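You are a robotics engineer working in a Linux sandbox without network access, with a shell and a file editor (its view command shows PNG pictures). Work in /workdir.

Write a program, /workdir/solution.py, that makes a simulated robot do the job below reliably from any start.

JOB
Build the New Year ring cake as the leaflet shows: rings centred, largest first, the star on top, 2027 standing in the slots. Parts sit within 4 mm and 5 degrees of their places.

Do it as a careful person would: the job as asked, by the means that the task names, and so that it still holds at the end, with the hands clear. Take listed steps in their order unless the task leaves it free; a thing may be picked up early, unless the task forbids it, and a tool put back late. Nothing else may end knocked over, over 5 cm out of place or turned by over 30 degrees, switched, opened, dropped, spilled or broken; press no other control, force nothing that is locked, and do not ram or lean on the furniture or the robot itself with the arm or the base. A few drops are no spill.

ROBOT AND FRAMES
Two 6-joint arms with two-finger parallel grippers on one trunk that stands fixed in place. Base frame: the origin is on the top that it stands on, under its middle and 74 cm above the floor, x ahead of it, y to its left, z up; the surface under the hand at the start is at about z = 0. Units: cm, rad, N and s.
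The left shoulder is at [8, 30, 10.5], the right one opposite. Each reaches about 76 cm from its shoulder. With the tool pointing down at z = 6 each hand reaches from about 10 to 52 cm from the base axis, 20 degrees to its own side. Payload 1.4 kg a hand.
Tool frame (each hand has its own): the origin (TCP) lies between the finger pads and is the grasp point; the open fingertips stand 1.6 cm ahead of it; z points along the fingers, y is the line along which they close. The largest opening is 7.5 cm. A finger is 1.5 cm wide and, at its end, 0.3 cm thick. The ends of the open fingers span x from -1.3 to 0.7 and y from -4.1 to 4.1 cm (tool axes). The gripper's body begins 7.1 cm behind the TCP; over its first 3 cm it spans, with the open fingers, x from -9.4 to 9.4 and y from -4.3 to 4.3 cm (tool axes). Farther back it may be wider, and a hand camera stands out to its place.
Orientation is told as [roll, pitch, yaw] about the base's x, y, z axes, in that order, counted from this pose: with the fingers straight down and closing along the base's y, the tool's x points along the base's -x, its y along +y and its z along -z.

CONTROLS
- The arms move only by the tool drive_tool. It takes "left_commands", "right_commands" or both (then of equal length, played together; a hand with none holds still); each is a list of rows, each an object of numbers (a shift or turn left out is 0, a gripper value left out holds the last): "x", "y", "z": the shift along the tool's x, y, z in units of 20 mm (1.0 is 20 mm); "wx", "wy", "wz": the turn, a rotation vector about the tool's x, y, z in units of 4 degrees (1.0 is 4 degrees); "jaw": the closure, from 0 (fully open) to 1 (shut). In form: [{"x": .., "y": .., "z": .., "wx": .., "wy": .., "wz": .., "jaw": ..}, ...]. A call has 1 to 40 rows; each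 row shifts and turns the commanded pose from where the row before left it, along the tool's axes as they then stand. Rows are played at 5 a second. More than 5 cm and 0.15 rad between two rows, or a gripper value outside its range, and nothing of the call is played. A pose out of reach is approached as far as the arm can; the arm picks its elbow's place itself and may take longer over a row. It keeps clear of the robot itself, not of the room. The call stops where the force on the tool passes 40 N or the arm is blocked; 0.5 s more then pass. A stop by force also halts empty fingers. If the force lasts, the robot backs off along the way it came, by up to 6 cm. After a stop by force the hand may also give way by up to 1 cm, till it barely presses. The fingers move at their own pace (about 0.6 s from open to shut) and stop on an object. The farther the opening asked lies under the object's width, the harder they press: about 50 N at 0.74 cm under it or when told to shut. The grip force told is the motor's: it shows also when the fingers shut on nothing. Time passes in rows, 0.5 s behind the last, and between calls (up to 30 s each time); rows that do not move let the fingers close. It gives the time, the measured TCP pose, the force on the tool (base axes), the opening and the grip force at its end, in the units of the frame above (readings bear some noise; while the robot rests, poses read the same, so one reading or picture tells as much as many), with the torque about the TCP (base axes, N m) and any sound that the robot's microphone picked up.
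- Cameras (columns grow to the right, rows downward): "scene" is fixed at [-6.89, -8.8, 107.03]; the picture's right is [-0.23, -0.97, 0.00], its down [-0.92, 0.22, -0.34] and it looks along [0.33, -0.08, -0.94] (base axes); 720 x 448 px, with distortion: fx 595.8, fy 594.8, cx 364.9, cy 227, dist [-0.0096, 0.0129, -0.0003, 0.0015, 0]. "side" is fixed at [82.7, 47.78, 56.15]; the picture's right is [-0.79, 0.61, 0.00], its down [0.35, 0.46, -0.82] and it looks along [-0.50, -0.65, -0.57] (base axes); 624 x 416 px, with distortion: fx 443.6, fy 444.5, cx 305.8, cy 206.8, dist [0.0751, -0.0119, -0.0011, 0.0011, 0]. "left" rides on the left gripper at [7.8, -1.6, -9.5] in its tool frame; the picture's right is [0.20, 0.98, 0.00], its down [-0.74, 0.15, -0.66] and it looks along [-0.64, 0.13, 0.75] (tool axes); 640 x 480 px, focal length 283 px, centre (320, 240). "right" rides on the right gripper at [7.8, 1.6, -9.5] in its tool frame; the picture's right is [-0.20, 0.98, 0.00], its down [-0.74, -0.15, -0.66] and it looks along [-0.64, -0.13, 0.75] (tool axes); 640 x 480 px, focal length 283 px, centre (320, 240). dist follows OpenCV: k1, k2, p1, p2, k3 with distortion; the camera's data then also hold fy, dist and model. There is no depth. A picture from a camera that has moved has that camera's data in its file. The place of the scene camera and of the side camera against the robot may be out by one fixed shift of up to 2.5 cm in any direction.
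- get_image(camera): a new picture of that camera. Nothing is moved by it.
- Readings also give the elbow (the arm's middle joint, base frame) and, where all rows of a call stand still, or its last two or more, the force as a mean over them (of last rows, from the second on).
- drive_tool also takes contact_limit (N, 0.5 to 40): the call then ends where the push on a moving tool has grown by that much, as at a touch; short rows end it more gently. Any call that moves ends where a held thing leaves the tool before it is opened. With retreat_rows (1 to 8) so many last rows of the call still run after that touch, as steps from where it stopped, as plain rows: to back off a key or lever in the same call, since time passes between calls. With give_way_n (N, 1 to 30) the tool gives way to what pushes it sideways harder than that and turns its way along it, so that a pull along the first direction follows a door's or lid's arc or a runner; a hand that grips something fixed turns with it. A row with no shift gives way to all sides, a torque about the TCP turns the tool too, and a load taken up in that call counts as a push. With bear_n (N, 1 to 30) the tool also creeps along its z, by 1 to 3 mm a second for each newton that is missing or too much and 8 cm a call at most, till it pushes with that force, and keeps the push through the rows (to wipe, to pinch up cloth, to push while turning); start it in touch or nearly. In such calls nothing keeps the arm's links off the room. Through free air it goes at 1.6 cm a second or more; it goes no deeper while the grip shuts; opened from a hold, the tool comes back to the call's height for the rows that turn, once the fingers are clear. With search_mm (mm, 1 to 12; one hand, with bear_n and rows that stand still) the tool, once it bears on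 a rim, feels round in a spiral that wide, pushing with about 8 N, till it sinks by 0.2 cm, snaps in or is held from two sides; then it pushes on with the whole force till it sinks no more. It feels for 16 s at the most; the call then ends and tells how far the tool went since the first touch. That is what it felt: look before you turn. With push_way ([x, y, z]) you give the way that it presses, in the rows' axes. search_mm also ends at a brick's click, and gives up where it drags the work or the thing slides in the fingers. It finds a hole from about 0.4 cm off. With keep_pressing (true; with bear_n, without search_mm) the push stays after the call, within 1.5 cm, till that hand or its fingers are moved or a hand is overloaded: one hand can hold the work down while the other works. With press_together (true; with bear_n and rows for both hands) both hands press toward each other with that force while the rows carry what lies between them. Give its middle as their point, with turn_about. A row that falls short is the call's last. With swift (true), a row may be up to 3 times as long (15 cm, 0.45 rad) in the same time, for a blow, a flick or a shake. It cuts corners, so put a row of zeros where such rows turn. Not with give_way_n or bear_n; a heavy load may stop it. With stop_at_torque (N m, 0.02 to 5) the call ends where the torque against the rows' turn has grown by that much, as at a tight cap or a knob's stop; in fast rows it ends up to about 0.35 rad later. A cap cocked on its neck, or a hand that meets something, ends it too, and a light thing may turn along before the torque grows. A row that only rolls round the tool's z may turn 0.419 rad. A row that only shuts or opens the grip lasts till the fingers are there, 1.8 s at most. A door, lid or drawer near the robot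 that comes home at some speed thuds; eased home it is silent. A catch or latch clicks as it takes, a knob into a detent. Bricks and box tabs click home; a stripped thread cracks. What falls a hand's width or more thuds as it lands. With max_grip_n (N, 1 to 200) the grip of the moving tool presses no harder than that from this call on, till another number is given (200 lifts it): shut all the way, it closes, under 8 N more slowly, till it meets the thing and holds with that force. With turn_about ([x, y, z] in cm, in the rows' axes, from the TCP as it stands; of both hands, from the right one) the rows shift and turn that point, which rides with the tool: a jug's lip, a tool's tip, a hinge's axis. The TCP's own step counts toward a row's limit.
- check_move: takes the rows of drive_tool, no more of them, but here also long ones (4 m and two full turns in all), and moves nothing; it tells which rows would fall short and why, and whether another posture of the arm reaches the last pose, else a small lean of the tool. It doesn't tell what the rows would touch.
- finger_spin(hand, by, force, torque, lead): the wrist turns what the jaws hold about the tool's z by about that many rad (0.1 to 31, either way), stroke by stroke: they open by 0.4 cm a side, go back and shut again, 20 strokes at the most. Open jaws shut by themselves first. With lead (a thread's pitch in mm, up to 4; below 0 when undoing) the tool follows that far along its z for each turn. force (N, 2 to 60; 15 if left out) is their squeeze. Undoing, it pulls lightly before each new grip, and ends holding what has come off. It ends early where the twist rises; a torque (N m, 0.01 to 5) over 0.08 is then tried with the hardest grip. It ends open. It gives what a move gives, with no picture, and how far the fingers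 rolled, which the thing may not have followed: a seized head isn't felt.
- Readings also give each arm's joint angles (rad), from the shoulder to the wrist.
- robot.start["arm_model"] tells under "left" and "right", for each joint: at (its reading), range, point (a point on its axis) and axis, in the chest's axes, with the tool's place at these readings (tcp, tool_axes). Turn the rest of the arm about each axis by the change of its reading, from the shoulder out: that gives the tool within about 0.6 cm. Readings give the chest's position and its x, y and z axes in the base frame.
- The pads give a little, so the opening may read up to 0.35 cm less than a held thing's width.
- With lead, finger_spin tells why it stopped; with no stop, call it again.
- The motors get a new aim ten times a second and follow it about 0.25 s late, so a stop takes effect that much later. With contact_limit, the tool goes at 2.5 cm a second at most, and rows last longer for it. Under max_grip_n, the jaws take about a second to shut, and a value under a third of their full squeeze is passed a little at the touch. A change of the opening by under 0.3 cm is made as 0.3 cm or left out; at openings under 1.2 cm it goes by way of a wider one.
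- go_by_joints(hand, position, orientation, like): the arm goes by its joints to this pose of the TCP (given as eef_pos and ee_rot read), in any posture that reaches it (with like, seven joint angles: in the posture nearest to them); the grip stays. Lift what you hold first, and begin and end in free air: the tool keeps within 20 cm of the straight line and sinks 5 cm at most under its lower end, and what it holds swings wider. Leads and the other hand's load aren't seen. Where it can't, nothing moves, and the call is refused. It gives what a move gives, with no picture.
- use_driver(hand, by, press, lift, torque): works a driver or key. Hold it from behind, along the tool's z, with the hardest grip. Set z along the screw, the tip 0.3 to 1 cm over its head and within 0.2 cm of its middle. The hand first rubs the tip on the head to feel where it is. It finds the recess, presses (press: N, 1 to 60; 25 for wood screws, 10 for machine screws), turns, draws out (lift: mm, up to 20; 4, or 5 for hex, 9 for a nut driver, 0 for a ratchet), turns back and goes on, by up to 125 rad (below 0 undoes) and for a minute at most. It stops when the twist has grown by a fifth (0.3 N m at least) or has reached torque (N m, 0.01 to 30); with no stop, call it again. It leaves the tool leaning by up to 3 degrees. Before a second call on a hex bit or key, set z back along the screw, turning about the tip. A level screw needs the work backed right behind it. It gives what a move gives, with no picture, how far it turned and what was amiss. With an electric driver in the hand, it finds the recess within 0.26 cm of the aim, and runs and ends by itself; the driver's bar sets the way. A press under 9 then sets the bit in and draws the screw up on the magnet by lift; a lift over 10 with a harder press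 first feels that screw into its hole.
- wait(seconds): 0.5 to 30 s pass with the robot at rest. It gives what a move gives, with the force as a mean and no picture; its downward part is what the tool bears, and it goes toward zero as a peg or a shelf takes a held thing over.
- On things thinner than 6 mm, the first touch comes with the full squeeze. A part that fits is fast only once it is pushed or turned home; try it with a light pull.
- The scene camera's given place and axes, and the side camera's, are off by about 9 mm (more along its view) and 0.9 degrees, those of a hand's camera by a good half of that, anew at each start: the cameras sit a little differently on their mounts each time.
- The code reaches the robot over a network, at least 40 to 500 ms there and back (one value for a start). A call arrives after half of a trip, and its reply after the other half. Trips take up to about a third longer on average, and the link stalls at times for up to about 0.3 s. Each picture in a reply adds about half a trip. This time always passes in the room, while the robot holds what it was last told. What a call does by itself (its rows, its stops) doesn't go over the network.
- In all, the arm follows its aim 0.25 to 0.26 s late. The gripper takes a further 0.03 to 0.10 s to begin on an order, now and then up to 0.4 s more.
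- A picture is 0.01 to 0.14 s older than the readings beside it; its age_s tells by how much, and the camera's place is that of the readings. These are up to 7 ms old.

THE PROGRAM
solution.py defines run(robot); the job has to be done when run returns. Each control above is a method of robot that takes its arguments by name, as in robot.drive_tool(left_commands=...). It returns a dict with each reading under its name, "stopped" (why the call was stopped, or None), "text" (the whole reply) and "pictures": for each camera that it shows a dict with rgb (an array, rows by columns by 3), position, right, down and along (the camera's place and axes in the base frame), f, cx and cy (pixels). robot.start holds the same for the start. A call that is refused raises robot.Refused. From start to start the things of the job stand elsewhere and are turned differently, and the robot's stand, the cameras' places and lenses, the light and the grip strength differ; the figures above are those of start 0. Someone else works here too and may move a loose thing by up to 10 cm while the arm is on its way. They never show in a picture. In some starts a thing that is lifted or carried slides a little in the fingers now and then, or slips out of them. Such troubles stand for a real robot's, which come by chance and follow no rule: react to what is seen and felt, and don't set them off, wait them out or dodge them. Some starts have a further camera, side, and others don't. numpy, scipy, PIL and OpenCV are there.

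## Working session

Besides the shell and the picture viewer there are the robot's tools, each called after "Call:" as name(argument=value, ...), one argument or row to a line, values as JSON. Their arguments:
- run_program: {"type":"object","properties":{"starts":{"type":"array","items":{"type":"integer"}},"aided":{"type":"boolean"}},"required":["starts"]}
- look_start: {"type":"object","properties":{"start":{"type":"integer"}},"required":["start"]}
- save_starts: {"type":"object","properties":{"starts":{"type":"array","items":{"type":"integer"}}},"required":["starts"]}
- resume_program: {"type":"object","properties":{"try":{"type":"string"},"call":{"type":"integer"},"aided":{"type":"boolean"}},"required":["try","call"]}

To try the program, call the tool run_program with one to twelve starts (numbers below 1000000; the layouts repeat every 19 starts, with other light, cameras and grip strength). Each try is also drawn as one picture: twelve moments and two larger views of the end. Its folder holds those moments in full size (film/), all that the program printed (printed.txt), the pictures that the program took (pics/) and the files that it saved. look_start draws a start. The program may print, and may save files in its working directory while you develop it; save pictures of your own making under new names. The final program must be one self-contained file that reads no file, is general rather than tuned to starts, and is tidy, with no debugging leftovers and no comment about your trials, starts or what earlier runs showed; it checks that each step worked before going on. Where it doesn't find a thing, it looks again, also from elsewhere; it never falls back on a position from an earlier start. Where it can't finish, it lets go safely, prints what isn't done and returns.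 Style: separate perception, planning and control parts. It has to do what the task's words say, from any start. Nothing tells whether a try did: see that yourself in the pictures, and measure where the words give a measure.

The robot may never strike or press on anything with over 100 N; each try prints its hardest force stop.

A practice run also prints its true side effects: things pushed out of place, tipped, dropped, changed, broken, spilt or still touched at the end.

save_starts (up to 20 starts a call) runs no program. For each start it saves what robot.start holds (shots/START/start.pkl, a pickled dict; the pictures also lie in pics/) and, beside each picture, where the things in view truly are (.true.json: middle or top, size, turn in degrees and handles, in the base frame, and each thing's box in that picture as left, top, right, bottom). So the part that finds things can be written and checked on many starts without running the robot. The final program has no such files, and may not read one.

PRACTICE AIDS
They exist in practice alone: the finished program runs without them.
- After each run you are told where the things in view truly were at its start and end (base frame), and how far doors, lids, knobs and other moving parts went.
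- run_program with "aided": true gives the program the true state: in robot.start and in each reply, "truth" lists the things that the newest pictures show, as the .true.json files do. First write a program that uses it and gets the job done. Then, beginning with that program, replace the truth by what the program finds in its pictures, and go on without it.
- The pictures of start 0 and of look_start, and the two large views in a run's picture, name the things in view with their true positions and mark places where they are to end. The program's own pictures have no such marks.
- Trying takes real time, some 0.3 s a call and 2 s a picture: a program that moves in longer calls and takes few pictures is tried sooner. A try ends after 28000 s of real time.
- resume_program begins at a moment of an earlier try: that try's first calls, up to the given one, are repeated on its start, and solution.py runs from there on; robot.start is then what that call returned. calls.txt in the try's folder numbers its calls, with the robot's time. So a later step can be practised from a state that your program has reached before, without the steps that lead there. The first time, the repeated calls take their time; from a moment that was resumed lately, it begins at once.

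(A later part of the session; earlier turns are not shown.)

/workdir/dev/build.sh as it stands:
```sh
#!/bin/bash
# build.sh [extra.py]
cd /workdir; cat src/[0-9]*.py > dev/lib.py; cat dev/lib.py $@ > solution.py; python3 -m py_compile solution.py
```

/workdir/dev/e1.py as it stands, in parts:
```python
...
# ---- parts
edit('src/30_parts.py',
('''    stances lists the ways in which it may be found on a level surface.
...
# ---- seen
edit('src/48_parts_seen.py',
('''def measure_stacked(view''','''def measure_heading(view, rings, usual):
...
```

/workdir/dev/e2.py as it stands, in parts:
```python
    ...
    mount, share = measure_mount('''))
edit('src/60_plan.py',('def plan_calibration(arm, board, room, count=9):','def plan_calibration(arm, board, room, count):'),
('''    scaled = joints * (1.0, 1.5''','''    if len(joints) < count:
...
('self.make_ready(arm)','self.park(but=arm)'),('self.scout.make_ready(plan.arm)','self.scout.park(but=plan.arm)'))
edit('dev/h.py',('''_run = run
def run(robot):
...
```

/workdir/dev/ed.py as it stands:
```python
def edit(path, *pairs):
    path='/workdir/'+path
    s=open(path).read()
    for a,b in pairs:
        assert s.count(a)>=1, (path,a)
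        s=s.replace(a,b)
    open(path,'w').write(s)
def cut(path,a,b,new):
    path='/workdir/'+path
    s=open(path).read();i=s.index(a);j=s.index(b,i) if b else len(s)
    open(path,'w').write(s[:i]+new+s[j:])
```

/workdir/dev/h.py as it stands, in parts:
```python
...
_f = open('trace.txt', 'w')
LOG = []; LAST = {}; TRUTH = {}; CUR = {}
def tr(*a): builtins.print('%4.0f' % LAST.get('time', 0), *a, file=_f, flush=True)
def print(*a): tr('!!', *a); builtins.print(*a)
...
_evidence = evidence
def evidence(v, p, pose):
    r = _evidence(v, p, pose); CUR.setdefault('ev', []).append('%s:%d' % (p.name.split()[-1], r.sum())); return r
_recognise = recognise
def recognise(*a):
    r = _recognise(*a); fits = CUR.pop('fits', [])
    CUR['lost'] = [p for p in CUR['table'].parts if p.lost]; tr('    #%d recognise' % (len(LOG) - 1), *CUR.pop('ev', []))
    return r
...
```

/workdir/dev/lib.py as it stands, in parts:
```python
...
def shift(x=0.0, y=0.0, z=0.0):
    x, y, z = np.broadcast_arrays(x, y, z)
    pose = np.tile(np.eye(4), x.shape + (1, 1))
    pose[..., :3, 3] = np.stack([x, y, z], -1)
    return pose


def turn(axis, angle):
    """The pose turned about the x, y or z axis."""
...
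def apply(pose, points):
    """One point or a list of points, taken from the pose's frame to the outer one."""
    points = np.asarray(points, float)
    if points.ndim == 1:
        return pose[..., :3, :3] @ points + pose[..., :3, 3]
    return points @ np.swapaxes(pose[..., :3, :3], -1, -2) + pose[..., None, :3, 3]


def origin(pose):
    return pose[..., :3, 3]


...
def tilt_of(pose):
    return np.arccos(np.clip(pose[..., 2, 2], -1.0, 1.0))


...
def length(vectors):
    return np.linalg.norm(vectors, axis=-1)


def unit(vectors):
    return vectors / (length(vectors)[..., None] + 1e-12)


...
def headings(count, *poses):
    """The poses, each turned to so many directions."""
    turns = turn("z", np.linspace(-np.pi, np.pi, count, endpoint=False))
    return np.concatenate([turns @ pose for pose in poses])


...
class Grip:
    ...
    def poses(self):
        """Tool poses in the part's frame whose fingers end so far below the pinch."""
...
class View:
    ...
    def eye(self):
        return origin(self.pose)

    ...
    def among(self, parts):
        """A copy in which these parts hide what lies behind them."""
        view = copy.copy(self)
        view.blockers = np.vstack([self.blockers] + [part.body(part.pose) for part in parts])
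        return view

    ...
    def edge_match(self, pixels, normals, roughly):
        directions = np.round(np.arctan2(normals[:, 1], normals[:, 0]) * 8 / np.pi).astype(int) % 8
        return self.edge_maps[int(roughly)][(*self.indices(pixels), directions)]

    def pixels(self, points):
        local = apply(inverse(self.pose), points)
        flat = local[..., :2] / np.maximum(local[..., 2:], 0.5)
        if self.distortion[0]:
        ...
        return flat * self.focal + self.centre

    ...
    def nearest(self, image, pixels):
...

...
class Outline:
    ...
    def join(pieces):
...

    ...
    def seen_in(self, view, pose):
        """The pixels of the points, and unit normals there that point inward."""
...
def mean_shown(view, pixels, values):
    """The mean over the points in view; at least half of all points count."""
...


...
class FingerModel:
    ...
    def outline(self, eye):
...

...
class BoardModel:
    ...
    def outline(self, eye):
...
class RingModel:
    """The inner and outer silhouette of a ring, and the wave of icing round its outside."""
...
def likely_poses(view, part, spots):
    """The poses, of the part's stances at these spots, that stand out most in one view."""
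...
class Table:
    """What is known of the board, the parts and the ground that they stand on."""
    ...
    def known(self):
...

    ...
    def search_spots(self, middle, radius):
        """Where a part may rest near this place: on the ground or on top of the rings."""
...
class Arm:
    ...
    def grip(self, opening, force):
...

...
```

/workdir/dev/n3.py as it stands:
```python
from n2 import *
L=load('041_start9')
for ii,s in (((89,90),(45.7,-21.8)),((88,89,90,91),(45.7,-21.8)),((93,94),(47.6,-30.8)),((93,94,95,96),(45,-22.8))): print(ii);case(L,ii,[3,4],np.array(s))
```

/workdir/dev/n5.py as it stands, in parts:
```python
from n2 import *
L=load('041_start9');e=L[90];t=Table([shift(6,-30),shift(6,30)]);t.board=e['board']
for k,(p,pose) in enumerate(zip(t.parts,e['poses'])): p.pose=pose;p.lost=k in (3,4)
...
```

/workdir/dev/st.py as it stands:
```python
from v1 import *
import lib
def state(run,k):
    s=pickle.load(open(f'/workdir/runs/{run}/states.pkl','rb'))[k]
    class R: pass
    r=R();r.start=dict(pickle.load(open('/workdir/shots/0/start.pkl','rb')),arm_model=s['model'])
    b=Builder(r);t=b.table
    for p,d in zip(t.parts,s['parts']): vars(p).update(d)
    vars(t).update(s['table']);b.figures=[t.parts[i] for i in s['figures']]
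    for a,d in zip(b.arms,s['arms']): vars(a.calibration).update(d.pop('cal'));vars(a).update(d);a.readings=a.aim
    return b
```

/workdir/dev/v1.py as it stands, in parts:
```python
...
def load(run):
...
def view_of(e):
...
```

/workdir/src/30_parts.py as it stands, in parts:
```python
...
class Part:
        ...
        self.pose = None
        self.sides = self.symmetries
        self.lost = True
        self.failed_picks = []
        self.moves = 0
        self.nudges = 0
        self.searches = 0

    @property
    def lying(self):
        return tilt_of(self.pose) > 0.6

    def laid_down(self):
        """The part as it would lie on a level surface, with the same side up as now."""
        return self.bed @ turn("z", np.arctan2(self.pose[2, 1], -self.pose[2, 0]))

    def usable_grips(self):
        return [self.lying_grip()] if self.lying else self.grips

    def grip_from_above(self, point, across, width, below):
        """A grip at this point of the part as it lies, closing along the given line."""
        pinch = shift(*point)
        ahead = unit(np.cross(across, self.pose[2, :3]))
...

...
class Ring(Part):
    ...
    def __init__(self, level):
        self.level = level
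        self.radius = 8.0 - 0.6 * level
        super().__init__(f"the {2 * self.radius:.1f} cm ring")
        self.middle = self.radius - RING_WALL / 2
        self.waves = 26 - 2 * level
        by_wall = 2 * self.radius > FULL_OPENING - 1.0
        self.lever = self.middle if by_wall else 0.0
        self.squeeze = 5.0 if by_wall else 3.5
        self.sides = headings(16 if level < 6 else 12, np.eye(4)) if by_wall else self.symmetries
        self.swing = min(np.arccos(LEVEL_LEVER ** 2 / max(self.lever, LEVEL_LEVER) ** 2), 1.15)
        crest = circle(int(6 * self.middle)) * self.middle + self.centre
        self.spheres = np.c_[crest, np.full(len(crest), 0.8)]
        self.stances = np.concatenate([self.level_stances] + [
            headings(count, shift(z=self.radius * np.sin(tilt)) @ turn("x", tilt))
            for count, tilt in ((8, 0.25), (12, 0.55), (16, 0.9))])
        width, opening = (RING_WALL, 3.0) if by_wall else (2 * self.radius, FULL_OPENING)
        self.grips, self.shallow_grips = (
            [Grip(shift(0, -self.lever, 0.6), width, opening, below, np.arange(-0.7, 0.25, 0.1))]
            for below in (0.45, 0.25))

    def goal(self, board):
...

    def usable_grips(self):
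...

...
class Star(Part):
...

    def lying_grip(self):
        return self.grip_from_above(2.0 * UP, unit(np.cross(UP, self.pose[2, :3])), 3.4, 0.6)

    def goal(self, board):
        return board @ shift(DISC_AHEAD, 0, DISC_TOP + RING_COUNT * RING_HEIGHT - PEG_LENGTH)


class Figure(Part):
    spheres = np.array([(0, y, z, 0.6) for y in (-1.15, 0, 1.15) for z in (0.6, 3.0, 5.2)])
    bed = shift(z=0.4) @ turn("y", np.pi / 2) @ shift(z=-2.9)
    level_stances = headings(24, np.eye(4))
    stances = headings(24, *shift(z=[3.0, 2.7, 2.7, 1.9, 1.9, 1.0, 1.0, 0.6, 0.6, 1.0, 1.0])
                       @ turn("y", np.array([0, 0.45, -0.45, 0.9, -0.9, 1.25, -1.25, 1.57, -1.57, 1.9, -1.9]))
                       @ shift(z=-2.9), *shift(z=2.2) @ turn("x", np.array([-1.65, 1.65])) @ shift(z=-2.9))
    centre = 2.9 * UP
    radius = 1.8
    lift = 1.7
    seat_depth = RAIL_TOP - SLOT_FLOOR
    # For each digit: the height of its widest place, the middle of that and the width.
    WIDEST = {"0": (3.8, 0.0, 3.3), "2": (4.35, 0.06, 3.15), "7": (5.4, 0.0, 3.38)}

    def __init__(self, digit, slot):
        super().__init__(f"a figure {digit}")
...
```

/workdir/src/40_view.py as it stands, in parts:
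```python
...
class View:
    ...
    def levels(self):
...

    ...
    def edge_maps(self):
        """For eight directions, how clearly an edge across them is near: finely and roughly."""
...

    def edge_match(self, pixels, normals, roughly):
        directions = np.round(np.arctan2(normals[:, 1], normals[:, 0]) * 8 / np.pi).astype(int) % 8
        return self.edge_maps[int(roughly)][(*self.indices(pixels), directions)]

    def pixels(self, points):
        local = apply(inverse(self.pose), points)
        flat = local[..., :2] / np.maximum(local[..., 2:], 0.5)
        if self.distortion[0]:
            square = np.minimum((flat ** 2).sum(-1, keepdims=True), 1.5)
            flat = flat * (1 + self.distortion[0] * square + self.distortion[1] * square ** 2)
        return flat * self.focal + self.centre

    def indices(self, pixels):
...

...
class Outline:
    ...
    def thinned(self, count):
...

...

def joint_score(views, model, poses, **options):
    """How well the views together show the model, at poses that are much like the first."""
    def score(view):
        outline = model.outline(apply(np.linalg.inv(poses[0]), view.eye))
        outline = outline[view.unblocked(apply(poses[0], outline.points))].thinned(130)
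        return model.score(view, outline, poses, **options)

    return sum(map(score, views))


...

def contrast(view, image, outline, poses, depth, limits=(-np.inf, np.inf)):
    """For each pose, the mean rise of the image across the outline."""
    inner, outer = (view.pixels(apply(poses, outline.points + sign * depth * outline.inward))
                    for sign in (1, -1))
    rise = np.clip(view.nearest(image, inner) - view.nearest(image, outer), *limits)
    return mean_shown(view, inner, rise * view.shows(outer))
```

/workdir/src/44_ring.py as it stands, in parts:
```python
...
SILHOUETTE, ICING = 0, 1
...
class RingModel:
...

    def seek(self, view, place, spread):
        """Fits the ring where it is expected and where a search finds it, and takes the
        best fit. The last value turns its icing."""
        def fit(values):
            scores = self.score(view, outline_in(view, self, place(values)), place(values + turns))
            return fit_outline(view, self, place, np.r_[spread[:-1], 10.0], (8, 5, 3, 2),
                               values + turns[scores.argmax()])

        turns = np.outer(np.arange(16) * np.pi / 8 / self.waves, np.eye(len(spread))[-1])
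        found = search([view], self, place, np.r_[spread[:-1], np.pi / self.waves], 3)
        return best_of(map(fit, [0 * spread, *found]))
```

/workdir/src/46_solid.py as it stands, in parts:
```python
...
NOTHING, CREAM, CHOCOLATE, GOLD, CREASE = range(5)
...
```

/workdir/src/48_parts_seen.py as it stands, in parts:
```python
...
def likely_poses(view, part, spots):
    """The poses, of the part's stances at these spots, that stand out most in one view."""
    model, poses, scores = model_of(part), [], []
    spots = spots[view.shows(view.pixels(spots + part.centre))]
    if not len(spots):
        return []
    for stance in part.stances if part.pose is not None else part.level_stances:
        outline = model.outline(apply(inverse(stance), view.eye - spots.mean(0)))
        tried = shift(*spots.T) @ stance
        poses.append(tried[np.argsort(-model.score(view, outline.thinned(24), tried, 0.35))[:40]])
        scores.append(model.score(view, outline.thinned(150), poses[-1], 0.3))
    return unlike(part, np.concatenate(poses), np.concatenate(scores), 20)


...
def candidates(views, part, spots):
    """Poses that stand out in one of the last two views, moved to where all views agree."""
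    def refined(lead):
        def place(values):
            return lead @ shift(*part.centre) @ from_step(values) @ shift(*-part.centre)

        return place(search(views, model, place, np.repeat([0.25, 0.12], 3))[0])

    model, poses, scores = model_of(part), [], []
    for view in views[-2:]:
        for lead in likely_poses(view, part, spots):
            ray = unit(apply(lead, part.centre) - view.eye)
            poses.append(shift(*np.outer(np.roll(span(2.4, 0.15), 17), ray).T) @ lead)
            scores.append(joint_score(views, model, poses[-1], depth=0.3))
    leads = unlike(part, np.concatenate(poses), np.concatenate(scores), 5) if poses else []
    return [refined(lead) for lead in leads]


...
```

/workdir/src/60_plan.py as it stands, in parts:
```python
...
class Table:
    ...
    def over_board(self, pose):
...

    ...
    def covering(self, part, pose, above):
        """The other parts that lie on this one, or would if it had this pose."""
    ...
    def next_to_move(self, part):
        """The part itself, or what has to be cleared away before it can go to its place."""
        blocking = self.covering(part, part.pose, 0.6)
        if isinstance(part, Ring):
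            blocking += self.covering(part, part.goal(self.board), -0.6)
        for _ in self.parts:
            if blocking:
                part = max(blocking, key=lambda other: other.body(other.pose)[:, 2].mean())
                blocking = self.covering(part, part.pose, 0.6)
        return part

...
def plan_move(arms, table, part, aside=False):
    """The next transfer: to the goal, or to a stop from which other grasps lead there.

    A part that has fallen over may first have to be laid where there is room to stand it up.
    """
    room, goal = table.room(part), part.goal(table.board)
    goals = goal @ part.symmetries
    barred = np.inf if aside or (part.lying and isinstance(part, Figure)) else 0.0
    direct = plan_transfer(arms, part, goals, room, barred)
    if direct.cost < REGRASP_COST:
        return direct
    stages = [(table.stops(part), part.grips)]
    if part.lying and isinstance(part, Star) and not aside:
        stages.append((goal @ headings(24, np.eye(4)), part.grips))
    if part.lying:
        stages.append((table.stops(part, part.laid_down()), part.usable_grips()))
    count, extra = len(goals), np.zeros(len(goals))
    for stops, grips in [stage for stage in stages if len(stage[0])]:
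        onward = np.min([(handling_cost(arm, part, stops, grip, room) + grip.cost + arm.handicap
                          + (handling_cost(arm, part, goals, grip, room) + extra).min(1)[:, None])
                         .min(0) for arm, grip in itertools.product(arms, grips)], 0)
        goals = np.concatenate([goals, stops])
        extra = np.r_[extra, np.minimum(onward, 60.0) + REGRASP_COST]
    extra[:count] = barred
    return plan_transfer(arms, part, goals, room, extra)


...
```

View /workdir/v/a.png

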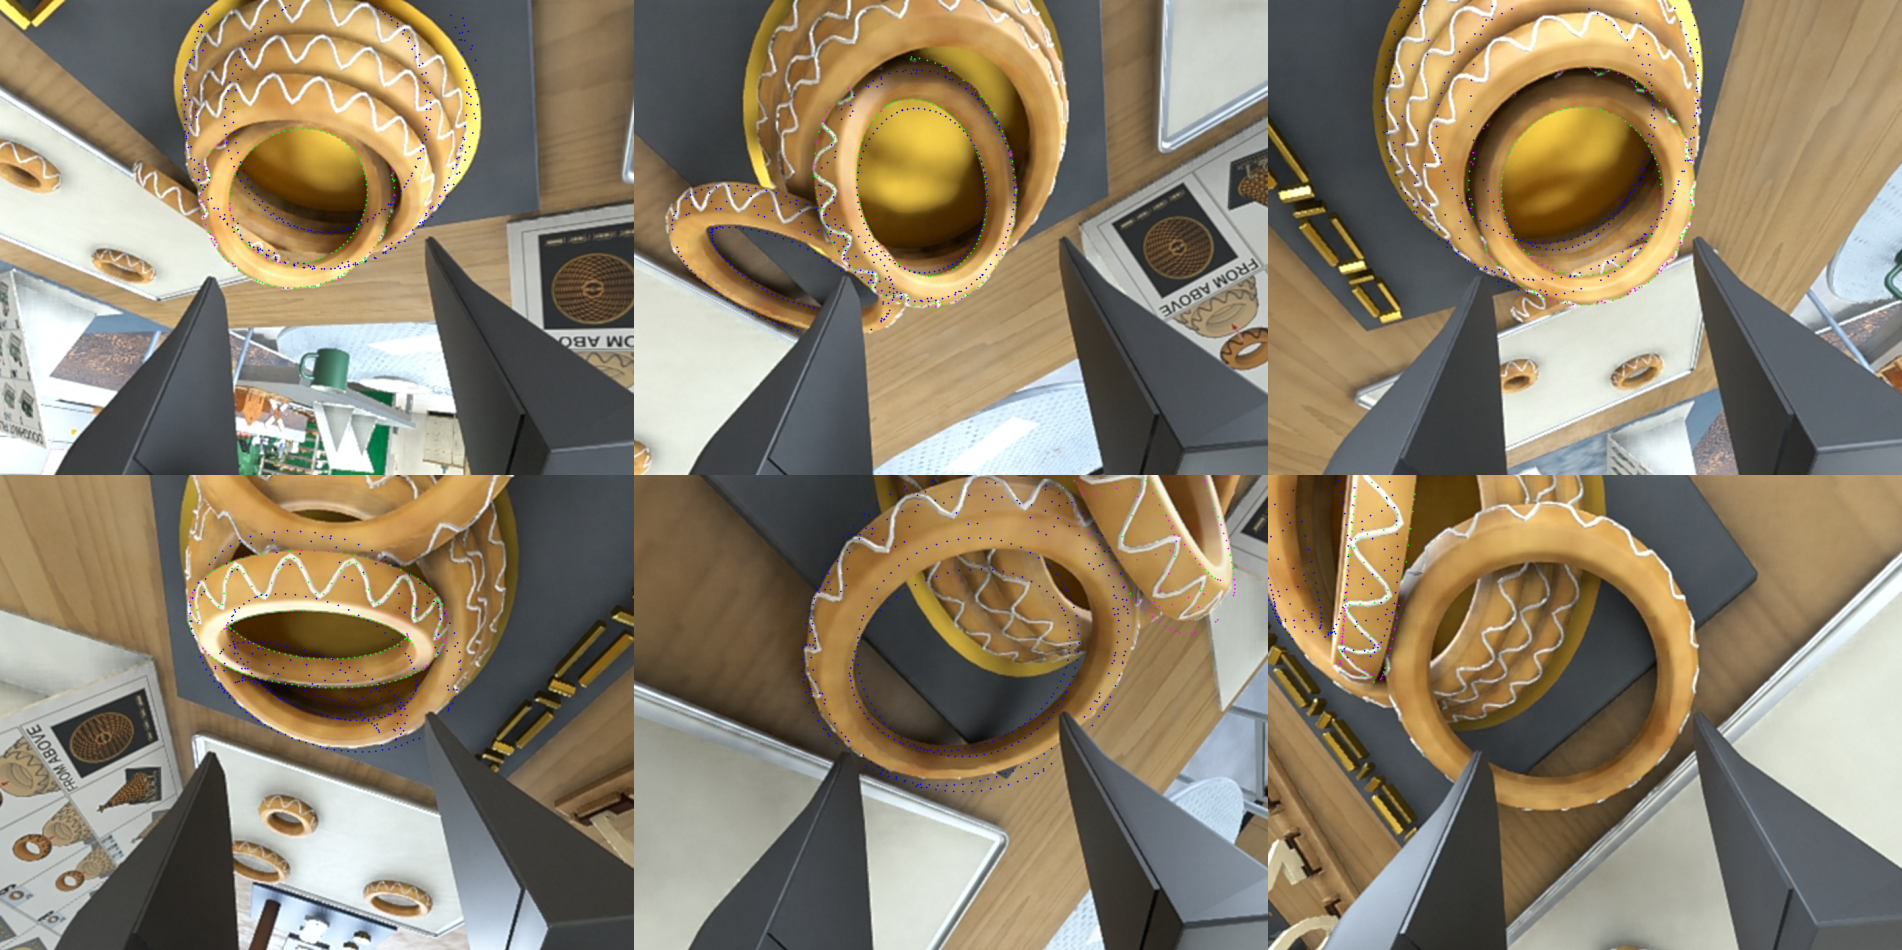

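```bash
cd /workdir/dev; cat > n6.py <<'E'
from n2 import *
import lib
L=load('041_start9');e=L[90];t=Table([shift(6,-30),shift(6,30)]);t.board=e['board']
for k,(p,pose) in enumerate(zip(t.parts,e['poses'])): p.pose=pose;p.lost=k in (3,4)
V={i:view_of(L[i]).among(t.known()) for i in (88,89,90,91,93,94)}
spots=t.search_spots(np.array([45.7,-21.8,.4]),11.);AB=dict(zip((4,3),pickle.load(open('/tmp/ab.pkl','rb'))))
old=RingModel.score
def mk(we,wi,wc):
    def score(self,view,outline,poses,depth=.25):
        if depth<=.25: return old(self,view,outline,poses,depth)
        rim=outline[outline.kind==0];_,n=rim.seen_in(view,poses[0]);px=view.pixels(apply(poses,rim.points));s=we*mean_shown(view,px,view.edge_match(px,n,True))
        if wi: ic=view.pixels(apply(poses,outline.points[outline.kind==1]));s+=wi*mean_shown(view,ic,view.nearest(view.icing,ic))
        if wc: s+=wc*mean_shown(view,px,view.nearest(view.dough,view.pixels(apply(poses,rim.points+.35*rim.inward))).clip(0,.7))
        return s
    return score
S0={k:t.rings[k].stances for k in (3,4)}
for name,w,dense in eval(sys.argv[1]):
    RingModel.score=mk(*w);o=[];t0=time.time()
    for k in (4,3):
        p=t.rings[k]
        p.stances=S0[k] if not dense else np.concatenate([np.eye(4)[None]]+[headings(int(5+p.radius*4.5*np.sin(a)),shift(z=p.radius*np.sin(a))@turn('x',a)) for a in (.2,.4,.6,.8,1.)])
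        for i,v in V.items():
            if (k,i) in ((4,93),(4,94),(3,88),(3,90),(3,91)): continue
            ls=likely_poses(v,p,spots);T=AB[k];r='-'
            for n,l in enumerate(ls):
                c=apply(l,p.centre);ray=unit(c-v.eye);d=apply(T,p.centre)-c
                if length(d-ray*(d@ray))<.6 and abs(d@ray)<2.5 and length(l[:3,2]-T[:3,2])<.27: r='%d'%n;break
            o.append(r)
        o.append('|')
    print(name,w,dense,*o,'%.0fs'%(time.time()-t0),flush=True)
E
python3 n6.py "[('e',(1,0,0),0),('e',(1,.2,0),0),('e',(1,.2,.5),0),('e',(1,0,.5),0)]" & python3 n6.py "[('e',(1,0,0),1),('e',(1,.2,.5),1)]"; wait
```

```text
e (1, 0, 0) 0 2 0 0 - | - - 11 | 4s
e (1, 0.2, 0) 0 4 0 0 - | - 0 14 | 4s
e (1, 0, 0) 1 0 0 0 4 | - 0 - | 9s
e (1, 0.2, 0.5) 0 3 0 0 0 | - 0 0 | 7s
e (1, 0, 0.5) 0 9 0 0 - | - 0 0 | 6s
e (1, 0.2, 0.5) 1 0 0 0 0 | - 0 2 | 17s
```

```bash
cd /workdir; python3 - <<'E'
import sys;sys.path.insert(0,'dev')
from ed import *
cut('src/44_ring.py','    def score(self','    def seek(','''    def score(self, view, outline, poses, roughly=False):
        pixels = view.pixels(apply(poses, outline.points[outline.kind == ICING]))
        icing = mean_shown(view, pixels, view.nearest(view.icing, pixels))
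        rim = outline[outline.kind == SILHOUETTE]
        if roughly:
            pixels = view.pixels(apply(poses, rim.points + 0.35 * rim.inward))
            dough = mean_shown(view, pixels, np.minimum(view.nearest(view.dough, pixels), 0.7))
            return edge_match(view, rim, poses, roughly) + 0.5 * dough + 0.2 * icing
        return (0.7 * contrast(view, view.dough, rim, poses, 0.3) + 0.4 * icing
                + contrast(view, view.levels[..., 0], rim, poses, 0.25, (0.0, 0.8)))

''')
cut('src/46_solid.py','    def score(self','    def seek(','''    def score(self, view, outline, poses, roughly=False):
        score = 0.5 * edge_match(view, outline, poses, roughly)
        for kind, image in ((CREAM, view.blue), (CHOCOLATE, view.cocoa), (GOLD, view.golden)):
            if (chosen := outline.kind == kind).any():
                score += chosen.mean() * contrast(view, image, outline[chosen], poses,
                                                  0.32 if roughly else 0.18, (-0.5, 0.5))
        return score

''')
cut('src/40_view.py','    def edge_match(self','    def pixels(','')
edit('src/40_view.py',('def contrast(view','''def edge_match(view, outline, poses, roughly):
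    """For poses that are turned alike, how well edges of the picture run along the outline."""
    _, normals = outline.seen_in(view, poses[0])
    directions = np.round(np.arctan2(normals[:, 1], normals[:, 0]) * 8 / np.pi).astype(int) % 8
    pixels = view.pixels(apply(poses, outline.points))
    return mean_shown(view, pixels, view.edge_maps[int(roughly)][(*view.indices(pixels), directions)])


def contrast(view'''),('def joint_score(views, model, poses, **options)','def joint_score(views, model, poses, roughly=False)'),('poses, **options)','poses, roughly)'))
edit('src/48_parts_seen.py',('tried, 0.35)','tried, True)'),('poses[-1], 0.3)','poses[-1], True)'),('depth=0.3','roughly=True'),('outline.thinned(24)','outline.thinned(32)'))
edit('src/30_parts.py',('''            headings(count, shift(z=self.radius * np.sin(tilt)) @ turn("x", tilt))
            for count, tilt in ((8, 0.25), (12, 0.55), (16, 0.9))])''','''            headings(int(5 + 4.5 * rise), shift(z=rise) @ turn("x", np.arcsin(rise / self.radius)))
            for rise in self.radius * np.sin([0.2, 0.4, 0.6, 0.8, 1.0])])'''))
E
dev/build.sh; cd dev; python3 n3.py > /tmp/n3.txt 2>&1 & cd /workdir/dev; python3 n2.py; wait; cat /tmp/n3.txt; grep -n "" ../runs/037_start9/trace.txt | sed -n 160,190p | cut -c1-150
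```

```text
(6, 7)
   | a figure 0 | OK [38 55] d0.3 T-2 Y0 | OK [35 50] d0.3 T0 Y179 | OK [39 33] d0.3 T-3 Y1
   11.6s
(6, 7, 8)
   | a figure 0 | OK [33 55 38] d0.3 T0 Y179 | OK [33 53 38] d0.3 T0 Y0 | OK [41 42 40] d0.2 T1 Y0
   12.2s
(11, 12)
   | a figure 0 | OK [41 38] d0.2 T-1 Y-1 | OK [39 34] d0.2 T-1 Y-179 | FALSE [43 20] d0.5 T-10 Y177
   10.5s
(53, 54)
   | a figure 0 | OK [37 37] d0.2 T-2 Y-178 | OK [36 35] d0.2 T0 Y0
   10.4s
(8, 9)
   | a figure 0 | OK [51 64] d0.3 T0 Y160 | OK [47 59] d0.3 T2 Y-23 | FALSE [43 50] d0.7 T16 Y-10 | FALSE [27 48] d0.7 T21 Y179
   10.7s
(89, 90)
   | 2.4 cm ring
   | 1.2 cm ring | OK [63 39] d0.2 T0 Y106 | OK [63 37] d0.4 T3 Y122 | OK [63 37] d0.3 T2 Y123 | OK [60 32] d0.2 T-2 Y123
   17.1s
(88, 89, 90, 91)
   | 2.4 cm ring
   | 1.2 cm ring | OK [51 66 36 73] d0.3 T0 Y123 | OK [48 62 39 73] d0.3 T0 Y122 | OK [48 62 37 74] d0.3 T0 Y122 | OK [43 63 36 76] d0.3 T1 Y124
   17.7s
(93, 94)
   | 2.4 cm ring | OK [63 61] d0.4 T-1 Y-137 | OK [65 58] d0.3 T0 Y-107 | OK [65 57] d0.4 T-2 Y-121 | OK [60 56] d0.4 T-2 Y-106
   | 1.2 cm ring
   10.7s
(93, 94, 95, 96)
   | 2.4 cm ring | OK [-9 50 45  5] d0.4 T1 Y-123
   | 1.2 cm ring | OK [19 23 55 40] d0.2 T2 Y120 | OK [-10   5  62  45] d0.2 T1 Y136 | OK [-2  0 56 46] d0.2 T2 Y122 | miss [-10  -7 -21 -12] d0.8 T8 Y120
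   16.4s
160: 610 !! Trouble: the fingers did not close well on the 8.8 cm ring
161: 610 the 8.8 cm ring right cost 0.4 width 1.5 pitch -0.2 [29.84 13.19  1.21] -> [ 45.75 -21.98   9.6 ]
162: 613     #96 rest 1.5  0.30/54 step [-0.4   0.07 -0.29] err [0.06 0.43 0.52] T1/0 
163: 613 !! Trouble: the 8.8 cm ring is not where it was
164: 613 look_at [29.84 13.19  1.21] 0
165: 632 look_at [29.84 13.19  1.21] 1
166: 652     #98 recognise ring:-67 ring:-4 ring:-12 ring:-15 ring:-30
167: 652 look_at [29.84 13.19  1.21] 2
168: 679     #99 recognise ring:-4 ring:-12 ring:-19 ring:-38
169: 694 look_at [29.2 12.8  0.4] 0
170: 704 look_at [29.2 12.8  0.4] 1
171: 723     #102 recognise ring:-181 ring:-194 ring:-74 ring:-69 ring:-82 ring:-69
172: 723 look_at [29.2 12.8  0.4] 2
173: 750     #103 recognise ring:-74 ring:-69 ring:-102 ring:-81
174: 765 look_at [ 50.8 -59.6   0.4] 0
175: 773 look_at [ 50.8 -59.6   0.4] 1
176: 780     #106 recognise
177: 780 look_at [ 50.8 -59.6   0.4] 2
178: 791     #107 recognise
179: 799 look_at [ 25.6 -17.2   0.4] 0
180: 804 look_at [ 25.6 -17.2   0.4] 1
181: 825     #110 recognise
182: 825 look_at [ 25.6 -17.2   0.4] 2
183: 847     #111 recognise
184: 862 look_at [13.2 22.4  0.4] 0
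185: 866 look_at [13.2 22.4  0.4] 1
186: 870     #114 recognise
187: 870 look_at [13.2 22.4  0.4] 2
188: 894     #115 recognise
189: 894 !! Trouble: the 8.8 cm ring is nowhere to be seen
190: 894 look_at [29.84 13.19  1.21] 0
```

```bash
cd /workdir; python3 - <<'E'
import sys;sys.path.insert(0,'dev')
from ed import *
cut('src/30_parts.py','''    def laid_down(self):''','    def usable_grips(self):','''    @property
    def roll(self):
        """Which side of the part is up as it lies, as a turn from its face."""
        return np.arctan2(self.pose[2, 1], -self.pose[2, 0])

''')
edit('src/30_parts.py',('''    def lying_grip(self):
        return self.grip_from_above(2.0''','''    def laid_down(self):
        """The star as it would lie on a level surface, with the same side up as now."""
        return self.bed @ turn("z", self.roll)

    def lying_grip(self):
        return self.grip_from_above(2.0'''),
('''    def lying_grip(self):
        height, middle, width = self.WIDEST[self.digit]
        return self.grip_from_above((0, middle, height), np.array([0.0, 1.0, 0.0]), width, 0.5)
''','''    def laid_down(self):
        quarters = round(self.roll / (np.pi / 2))
        return shift(z=1.3 * (quarters % 2)) @ self.bed @ turn("z", quarters * np.pi / 2)

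    def lying_grip(self):
        height, middle, width = self.WIDEST[self.digit]
        if abs(np.tan(self.roll)) < 1:
            return self.grip_from_above((0, middle, height), np.eye(3)[1], width, 0.5)
        return self.grip_from_above((0, np.sign(self.roll) * 1.2, height), np.eye(3)[0], 0.8, 0.9)
'''))
cut('src/30_parts.py','''    stances = headings(24, *shift(z=[3.0''','    centre = 2.9','''    stances = headings(24, np.eye(4), *[
        shift(z=height) @ turn(axis, sign * tilt) @ shift(z=-2.9) for sign in (-1, 1)
        for axis, tilt, height in (("y", 0.45, 2.7), ("y", 0.9, 1.9), ("y", 1.25, 1.0),
                                   ("y", 1.57, 0.6), ("y", 1.9, 1.0), ("x", 1.65, 2.2))])
''')
edit('src/60_plan.py',('''        blocking = self.covering(part, part.pose, 0.6)
        if isinstance(part, Ring):
            blocking += self.covering(part, part.goal(self.board), -0.6)
''','''        blocking = (self.covering(part, part.pose, 0.6)
                    + self.covering(part, part.goal(self.board), -0.6))
'''))
edit('dev/h.py',("r = _evidence(v, p, pose); CUR.setdefault('ev', []).append('%s:%d' % (p.name.split()[-1], r.sum())); return r","r = _evidence(v, p, pose); CUR.setdefault('ev', []).extend(['%s:%s' % (p.name.replace(' cm ring', '').split()[-1], '/'.join('%d' % x for x in r))] * int(r.max() > 15)); return r"),
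("LOG = []; LAST","TIME_ALLOWED = 2000.0\nLOG = []; LAST"))
E
dev/build.sh dev/h.py; cd dev; cat m4.py | head -30; python3 - <<'E'
from st import *
b=state('041_start110',12);t=b.table
L=load('044_start110');from n2 import *
V=[view_of(L[i]) for i in (6,7)];z=t.figures[1];z.pose=np.eye(4)
z.pose=recognise(V,[z],t.search_spots(np.array([26,-20,.4]),11))[0][2 if 0 else 1];print(z.pose,z.roll)
for k in range(4):
    t0=time.time();p=plan_move(b.arms,t,z);print(p.arm.side,p.grip.width,'%.1f'%p.cost,origin(p.goal),tilt_of(p.goal),(z.pose@p.stance@p.grasp)[:3,2:].T,'%.0fs'%(time.time()-t0));z.pose=p.goal
    if t.over_board(p.goal): break
E
```

```text
from st import *
import time
rng=np.random.default_rng(int(sys.argv[1]))
def desc(plan,p):
    g=plan.goal;T1=p.pose@plan.stance@plan.grasp;T2=g@plan.grasp
    return '%s %.1f w%.1f ->%s T%d (%.2f,%.2f)'%(plan.arm.side[0],plan.cost,plan.grip.width,origin(g).round(0),np.degrees(tilt_of(g)),tilt_of(T1@FINGERS_DOWN),tilt_of(T2@FINGERS_DOWN))
for trial in range(int(sys.argv[2])):
    run=('041_start110',12) 
    b=state(*run);t=b.table
    star=trial%3==2
    p=t.star if star else t.figures[rng.integers(4)]
    while True:
        c=apply(t.board,(rng.uniform(-22,-7),rng.uniform(-14,14),0)) if not star else apply(t.board,(rng.uniform(-18,12),rng.uniform(-16,22),0))
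        on=t.over_board(shift(*c))
        pose=upright(c[0],c[1],on*1.0,rng.uniform(-3.2,3.2))@(shift(z=1.3)@turn('y',1.8)@upright(0,0,-3,rng.choice([-.2,.2])) if star else shift(z=.4)@turn('y',rng.choice([-1,1])*np.pi/2)@shift(z=-2.9))
        if t.room(p).sunk(p.body(pose))<=0: break
    p.pose=pose;out=[];t0=time.time()
    for k in range(4):
        plan=plan_move(b.arms,t,p);out.append(desc(plan,p));p.pose=plan.goal
        if not np.isfinite(plan.cost) or b.in_place(p): break
    print(p.name[-4:],c[:2].round(0),'top %d'%np.degrees(np.arctan2(pose[1,2],pose[0,2])),'|',' | '.join(out),'%.0fs'%(time.time()-t0),flush=True)
[[ -1.     0.01  -0.01  26.  ]
 [ -0.01   0.19   0.98 -21.41]
 [  0.01   0.98  -0.18   3.32]
 [  0.     0.     0.     1.  ]] 1.5823176019858318
right 0.8 68.2 [25.64  1.87  2.1 ] 1.5707963267948966 [[ -0.01  -0.1   -0.99]
 [ 25.98 -17.7    4.58]] 5s
right 0.8 15.6 [ 28.64 -61.13   2.1 ] 1.5707963267948966 [[ 0.05  0.09 -1.  ]
 [27.41  4.92  4.18]] 6s
right 0.8 14.7 [ 22.54 -58.13   2.1 ] 1.5707963267948966 [[  0.    -0.    -1.  ]
 [ 30.67 -57.63   4.14]] 6s
right 0.8 14.4 [ 22.54 -58.13   2.1 ] 1.5707963267948966 [[  0.     0.    -1.  ]
 [ 20.52 -54.63   4.14]] 6s
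```

```bash
cd /workdir; python3 - <<'E'
import sys;sys.path.insert(0,'dev')
from ed import *
edit('src/60_plan.py',('''    barred = np.inf if aside or (part.lying and isinstance(part, Figure)) else 0.0
''','''    barred = np.inf if aside else 0.0
'''))
E
dev/build.sh dev/h.py; cd dev; (python3 m4.py 1 7 > /tmp/m4a.txt &) ; python3 - <<'E'
from st import *
b=state('041_start110',12);t=b.table
z=t.figures[1];z.pose=shift(26,-21.41,3.32)@turn('z',np.pi)@turn('x',1.75);print(z.pose[:3],z.roll)
for k in range(4):
    t0=time.time() if 0 else 0;p=plan_move(b.arms,t,z);print(p.arm.side,p.grip.width,'%.1f'%p.cost,origin(p.goal),tilt_of(p.goal),(z.pose@p.stance@p.grasp)[:3,2].T,(p.goal@p.grasp)[:3,2]);z.pose=p.goal
    if t.over_board(p.goal): break
E
python3 m4.py 2 5; cat /tmp/m4a.txt
```

```text
[[ -1.     0.     0.    26.  ]
 [  0.     0.18   0.98 -21.41]
 [  0.     0.98  -0.18   3.32]] 1.5707963267948966
right 0.8 68.2 [25.64  1.87  2.1 ] 1.5707963267948966 [-0.  -0.1 -1. ] [ 0.04  0.07 -1.  ]
right 0.8 15.6 [ 28.64 -61.13   2.1 ] 1.5707963267948966 [ 0.05  0.09 -1.  ] [ 0.05  0.09 -1.  ]
right 0.8 7.4 [ 25.87 -23.01   1.2 ] 0.0 [-0.36 -0.62 -0.7 ] [-0.01 -0.7  -0.72]
re 7 [ 19. -17.] top 30 | l 18.4 w3.4 ->[27.  4.  0.] T0 (0.65,0.92) | r 1.0 w0.8 ->[ 26. -33.   1.] T0 (0.10,0.10) 7s
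re 0 [ 25. -34.] top -163 | r 16.9 w3.3 ->[ 15. -50.   0.] T0 (0.75,0.82) | r 0.5 w0.8 ->[ 26. -23.   1.] T0 (0.00,0.00) 7s
star [ 26. -17.] top 22 | r 11.5 w3.4 ->[ 39. -26.  14.] T0 (0.40,1.40) 9s
re 2 [ 21. -21.] top 151 | r 19.2 w3.1 ->[ 24. -53.   0.] T0 (0.65,0.92) | r 0.5 w0.8 ->[ 26. -18.   1.] T0 (0.00,0.00) 6s
re 2 [ 29. -20.] top 140 | r 16.1 w3.1 ->[ 15. -50.   0.] T0 (0.70,0.87) | r 0.3 w0.8 ->[ 26. -28.   1.] T0 (0.00,0.00) 6s
re 0 [ 28. -36.] top 164 | r 25.4 w3.3 ->[ 23. -58.   1.] T90 (0.00,0.00) | r 17.4 w3.3 ->[ 15. -50.   0.] T0 (0.70,0.87) | r 0.5 w0.8 ->[ 26. -23.   1.] T0 (0.00,0.00) 13s
re 2 [ 21. -16.] top 146 | r 25.1 w3.1 ->[29.  7.  1.] T90 (0.05,0.05) | r 16.6 w3.1 ->[33. -2.  0.] T0 (0.70,0.87) | r 0.3 w0.8 ->[ 26. -18.   1.] T0 (0.10,0.10) 14s
star [ 34. -41.] top 92 | r 17.8 w3.4 ->[ 13. -48.   2.] T100 (0.00,0.05) | r 9.5 w3.4 ->[ 39. -26.  14.] T0 (0.50,1.25) 18s
```

Call:
run_program(
  starts=[21,30,23],
  aided=true,
)

```text
start 21: the program ran to its end; ended at 50 s after 25 calls; force stops 0; side effects: none; picture: runs/045_start21/film.png
truly, at the start (base frame, cm): slate cake board middle [36.5, 3.8, 1.0], turned -91.0 degrees; almond ring middle [22.3, 38.5, 1.1], turned -89.0 degrees; almond ring middle [49.9, -35.0, 1.1], turned -96.0 degrees; almond ring middle [38.9, 27.4, 1.1], turned -89.0 degrees; almond ring middle [37.8, -21.1, 1.1], turned -96.0 degrees; almond ring middle [30.8, -35.1, 1.1], turned -96.0 degrees; almond ring middle [41.5, 42.3, 1.1], turned -89.0 degrees; almond ring middle [22.3, 38.5, 1.1], turned -89.0 degrees; almond ring middle [49.9, -35.0, 1.1], turned -96.0 degrees; almond ring middle [38.9, 27.4, 1.1], turned -89.0 degrees; almond ring middle [37.8, -21.1, 1.1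], turned -96.0 degrees; chocolate star topper middle [19.0, 23.4, 3.9], turned -89.0 degrees; chocolate figure two middle [15.9, 6.7, 3.7], turned -105.0 degrees; chocolate figure zero middle [12.8, -4.9, 3.7], turned -105.0 degrees; chocolate figure two middle [14.3, 0.9, 3.7], turned -105.0 degrees; chocolate figure seven middle [17.4, 12.4, 3.7], turned -105.0 degrees
truly, at the end (base frame, cm): slate cake board middle [36.5, 3.8, 1.0], turned -91.0 degrees; almond ring middle [22.3, 38.5, 1.1], turned -89.0 degrees; almond ring middle [49.9, -35.0, 1.1], turned -96.0 degrees; almond ring middle [38.9, 27.4, 1.1], turned -89.0 degrees; almond ring middle [37.8, -21.1, 1.1], turned -96.0 degrees; almond ring middle [30.8, -35.1, 1.1], turned -96.0 degrees; almond ring middle [41.5, 42.3, 1.1], turned -89.0 degrees; almond ring middle [22.3, 38.5, 1.1], turned -89.0 degrees; almond ring middle [49.9, -35.0, 1.1], turned -96.0 degrees; almond ring middle [38.9, 27.4, 1.1], turned -89.0 degrees; almond ring middle [37.8, -21.1, 1.1], turned -96.0 degrees; chocolate star topper middle [19.0, 23.4, 3.9], turned -89.0 degrees; chocolate figure two middle [15.9, 6.7, 3.7], turned -105.0 degrees; chocolate figure zero middle [12.8, -4.9, 3.7], turned -105.0 degrees; chocolate figure two middle [14.3, 0.9, 3.7], turned -105.0 degrees; chocolate figure seven middle [17.4, 12.4, 3.7], turned -105.0 degrees
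draw
    return drawn[np.argsort(-joint_score(views, model, place(drawn)))]
                             ~~~~~~~~~~~^^^^^^^^^^^^^^^^^^^^^^^^^^^^
  File "solution.py", line 844, in joint_score
    return sum(map(score, views))
               ~~~^^^^^^^^^^^^^^
TypeError: 'View' object is not iterable

start 30: the program ran to its end; ended at 55 s after 25 calls; force stops 0; side effects: none; picture: runs/045_start30/film.png
truly, at the start (base frame, cm): slate cake board middle [38.2, 4.7, 1.0], turned -90.0 degrees; almond ring middle [24.3, 38.9, 1.1], turned -92.0 degrees; almond ring middle [43.5, -35.8, 1.1], turned -100.0 degrees; almond ring middle [40.3, 26.9, 1.1], turned -92.0 degrees; almond ring middle [32.3, -21.2, 1.1], turned -100.0 degrees; almond ring middle [24.4, -34.7, 1.1], turned -100.0 degrees; almond ring middle [43.7, 41.6, 1.1], turned -92.0 degrees; almond ring middle [24.3, 38.9, 1.1], turned -92.0 degrees; almond ring middle [43.5, -35.8, 1.1], turned -100.0 degrees; almond ring middle [40.3, 26.9, 1.1], turned -92.0 degrees; almond ring middle [32.3, -21.2, 1.1], turned -100.0 degrees; chocolate star topper middle [20.2, 24.0, 3.9], turned -92.0 degrees; chocolate figure two middle [15.8, 6.6, 3.7], turned -116.0 degrees; chocolate figure zero middle [10.6, -4.3, 3.7], turned -116.0 degrees; chocolate figure two middle [13.2, 1.2, 3.7], turned -116.0 degrees; chocolate figure seven middle [18.4, 11.9, 3.7], turned -116.0 degrees
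truly, at the end (base frame, cm): slate cake board middle [38.2, 4.7, 1.0], turned -90.0 degrees; almond ring middle [24.3, 38.9, 1.1], turned -92.0 degrees; almond ring middle [43.5, -35.8, 1.1], turned -100.0 degrees; almond ring middle [40.3, 26.9, 1.1], turned -92.0 degrees; almond ring middle [32.3, -21.2, 1.1], turned -100.0 degrees; almond ring middle [24.4, -34.7, 1.1], turned -100.0 degrees; almond ring middle [43.7, 41.6, 1.1], turned -92.0 degrees; almond ring middle [24.3, 38.9, 1.1], turned -92.0 degrees; almond ring middle [43.5, -35.8, 1.1], turned -100.0 degrees; almond ring middle [40.3, 26.9, 1.1], turned -92.0 degrees; almond ring middle [32.3, -21.2, 1.1], turned -100.0 degrees; chocolate star topper middle [20.2, 24.0, 3.9], turned -92.0 degrees; chocolate figure two middle [15.8, 6.6, 3.7], turned -116.0 degrees; chocolate figure zero middle [10.6, -4.3, 3.7], turned -116.0 degrees; chocolate figure two middle [13.2, 1.2, 3.7], turned -116.0 degrees; chocolate figure seven middle [18.4, 11.9, 3.7], turned -116.0 degrees
draw
    return drawn[np.argsort(-joint_score(views, model, place(drawn)))]
                             ~~~~~~~~~~~^^^^^^^^^^^^^^^^^^^^^^^^^^^^
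  File "solution.py", line 844, in joint_score
    return sum(map(score, views))
               ~~~^^^^^^^^^^^^^^
TypeError: 'View' object is not iterable

start 23: the program ran to its end; ended at 55 s after 25 calls; force stops 0; side effects: none; picture: runs/045_start23/film.png
truly, at the start (base frame, cm): slate cake board middle [41.5, -21.0, 1.0], turned -90.0 degrees; almond ring middle [28.8, 13.4, 1.1], turned -90.0 degrees; almond ring middle [53.4, -56.6, 1.1], turned -94.0 degrees; almond ring middle [45.1, 1.9, 1.1], turned -90.0 degrees; almond ring middle [40.8, -43.2, 1.1], turned -94.0 degrees; almond ring middle [34.3, -57.4, 1.1], turned -94.0 degrees; almond ring middle [48.1, 16.7, 1.1], turned -90.0 degrees; almond ring middle [28.8, 13.4, 1.1], turned -90.0 degrees; almond ring middle [53.4, -56.6, 1.1], turned -94.0 degrees; almond ring middle [45.1, 1.9, 1.1], turned -90.0 degrees; almond ring middle [40.8, -43.2, 1.1], turned -94.0 degrees; chocolate star topper middle [25.1, -1.6, 3.9], turned -90.0 degrees; chocolate figure two middle [22.0, -17.6, 3.7], turned -106.0 degrees; chocolate figure zero middle [18.7, -29.2, 3.7], turned -106.0 degrees; chocolate figure two middle [20.3, -23.3, 3.7], turned -106.0 degrees; chocolate figure seven middle [23.6, -11.9, 3.7], turned -106.0 degrees
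truly, at the end (base frame, cm): slate cake board middle [41.5, -21.0, 1.0], turned -90.0 degrees; almond ring middle [28.8, 13.4, 1.1], turned -90.0 degrees; almond ring middle [53.4, -56.6, 1.1], turned -94.0 degrees; almond ring middle [45.1, 1.9, 1.1], turned -90.0 degrees; almond ring middle [40.8, -43.2, 1.1], turned -94.0 degrees; almond ring middle [34.3, -57.4, 1.1], turned -94.0 degrees; almond ring middle [48.1, 16.7, 1.1], turned -90.0 degrees; almond ring middle [28.8, 13.4, 1.1], turned -90.0 degrees; almond ring middle [53.4, -56.6, 1.1], turned -94.0 degrees; almond ring middle [45.1, 1.9, 1.1], turned -90.0 degrees; almond ring middle [40.8, -43.2, 1.1], turned -94.0 degrees; chocolate star topper middle [25.1, -1.6, 3.9], turned -90.0 degrees; chocolate figure two middle [22.0, -17.6, 3.7], turned -106.0 degrees; chocolate figure zero middle [18.7, -29.2, 3.7], turned -106.0 degrees; chocolate figure two middle [20.3, -23.3, 3.7], turned -106.0 degrees; chocolate figure seven middle [23.6, -11.9, 3.7], turned -106.0 degrees
draw
    return drawn[np.argsort(-joint_score(views, model, place(drawn)))]
                             ~~~~~~~~~~~^^^^^^^^^^^^^^^^^^^^^^^^^^^^
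  File "solution.py", line 844, in joint_score
    return sum(map(score, views))
               ~~~^^^^^^^^^^^^^^
TypeError: 'View' object is not iterable
```

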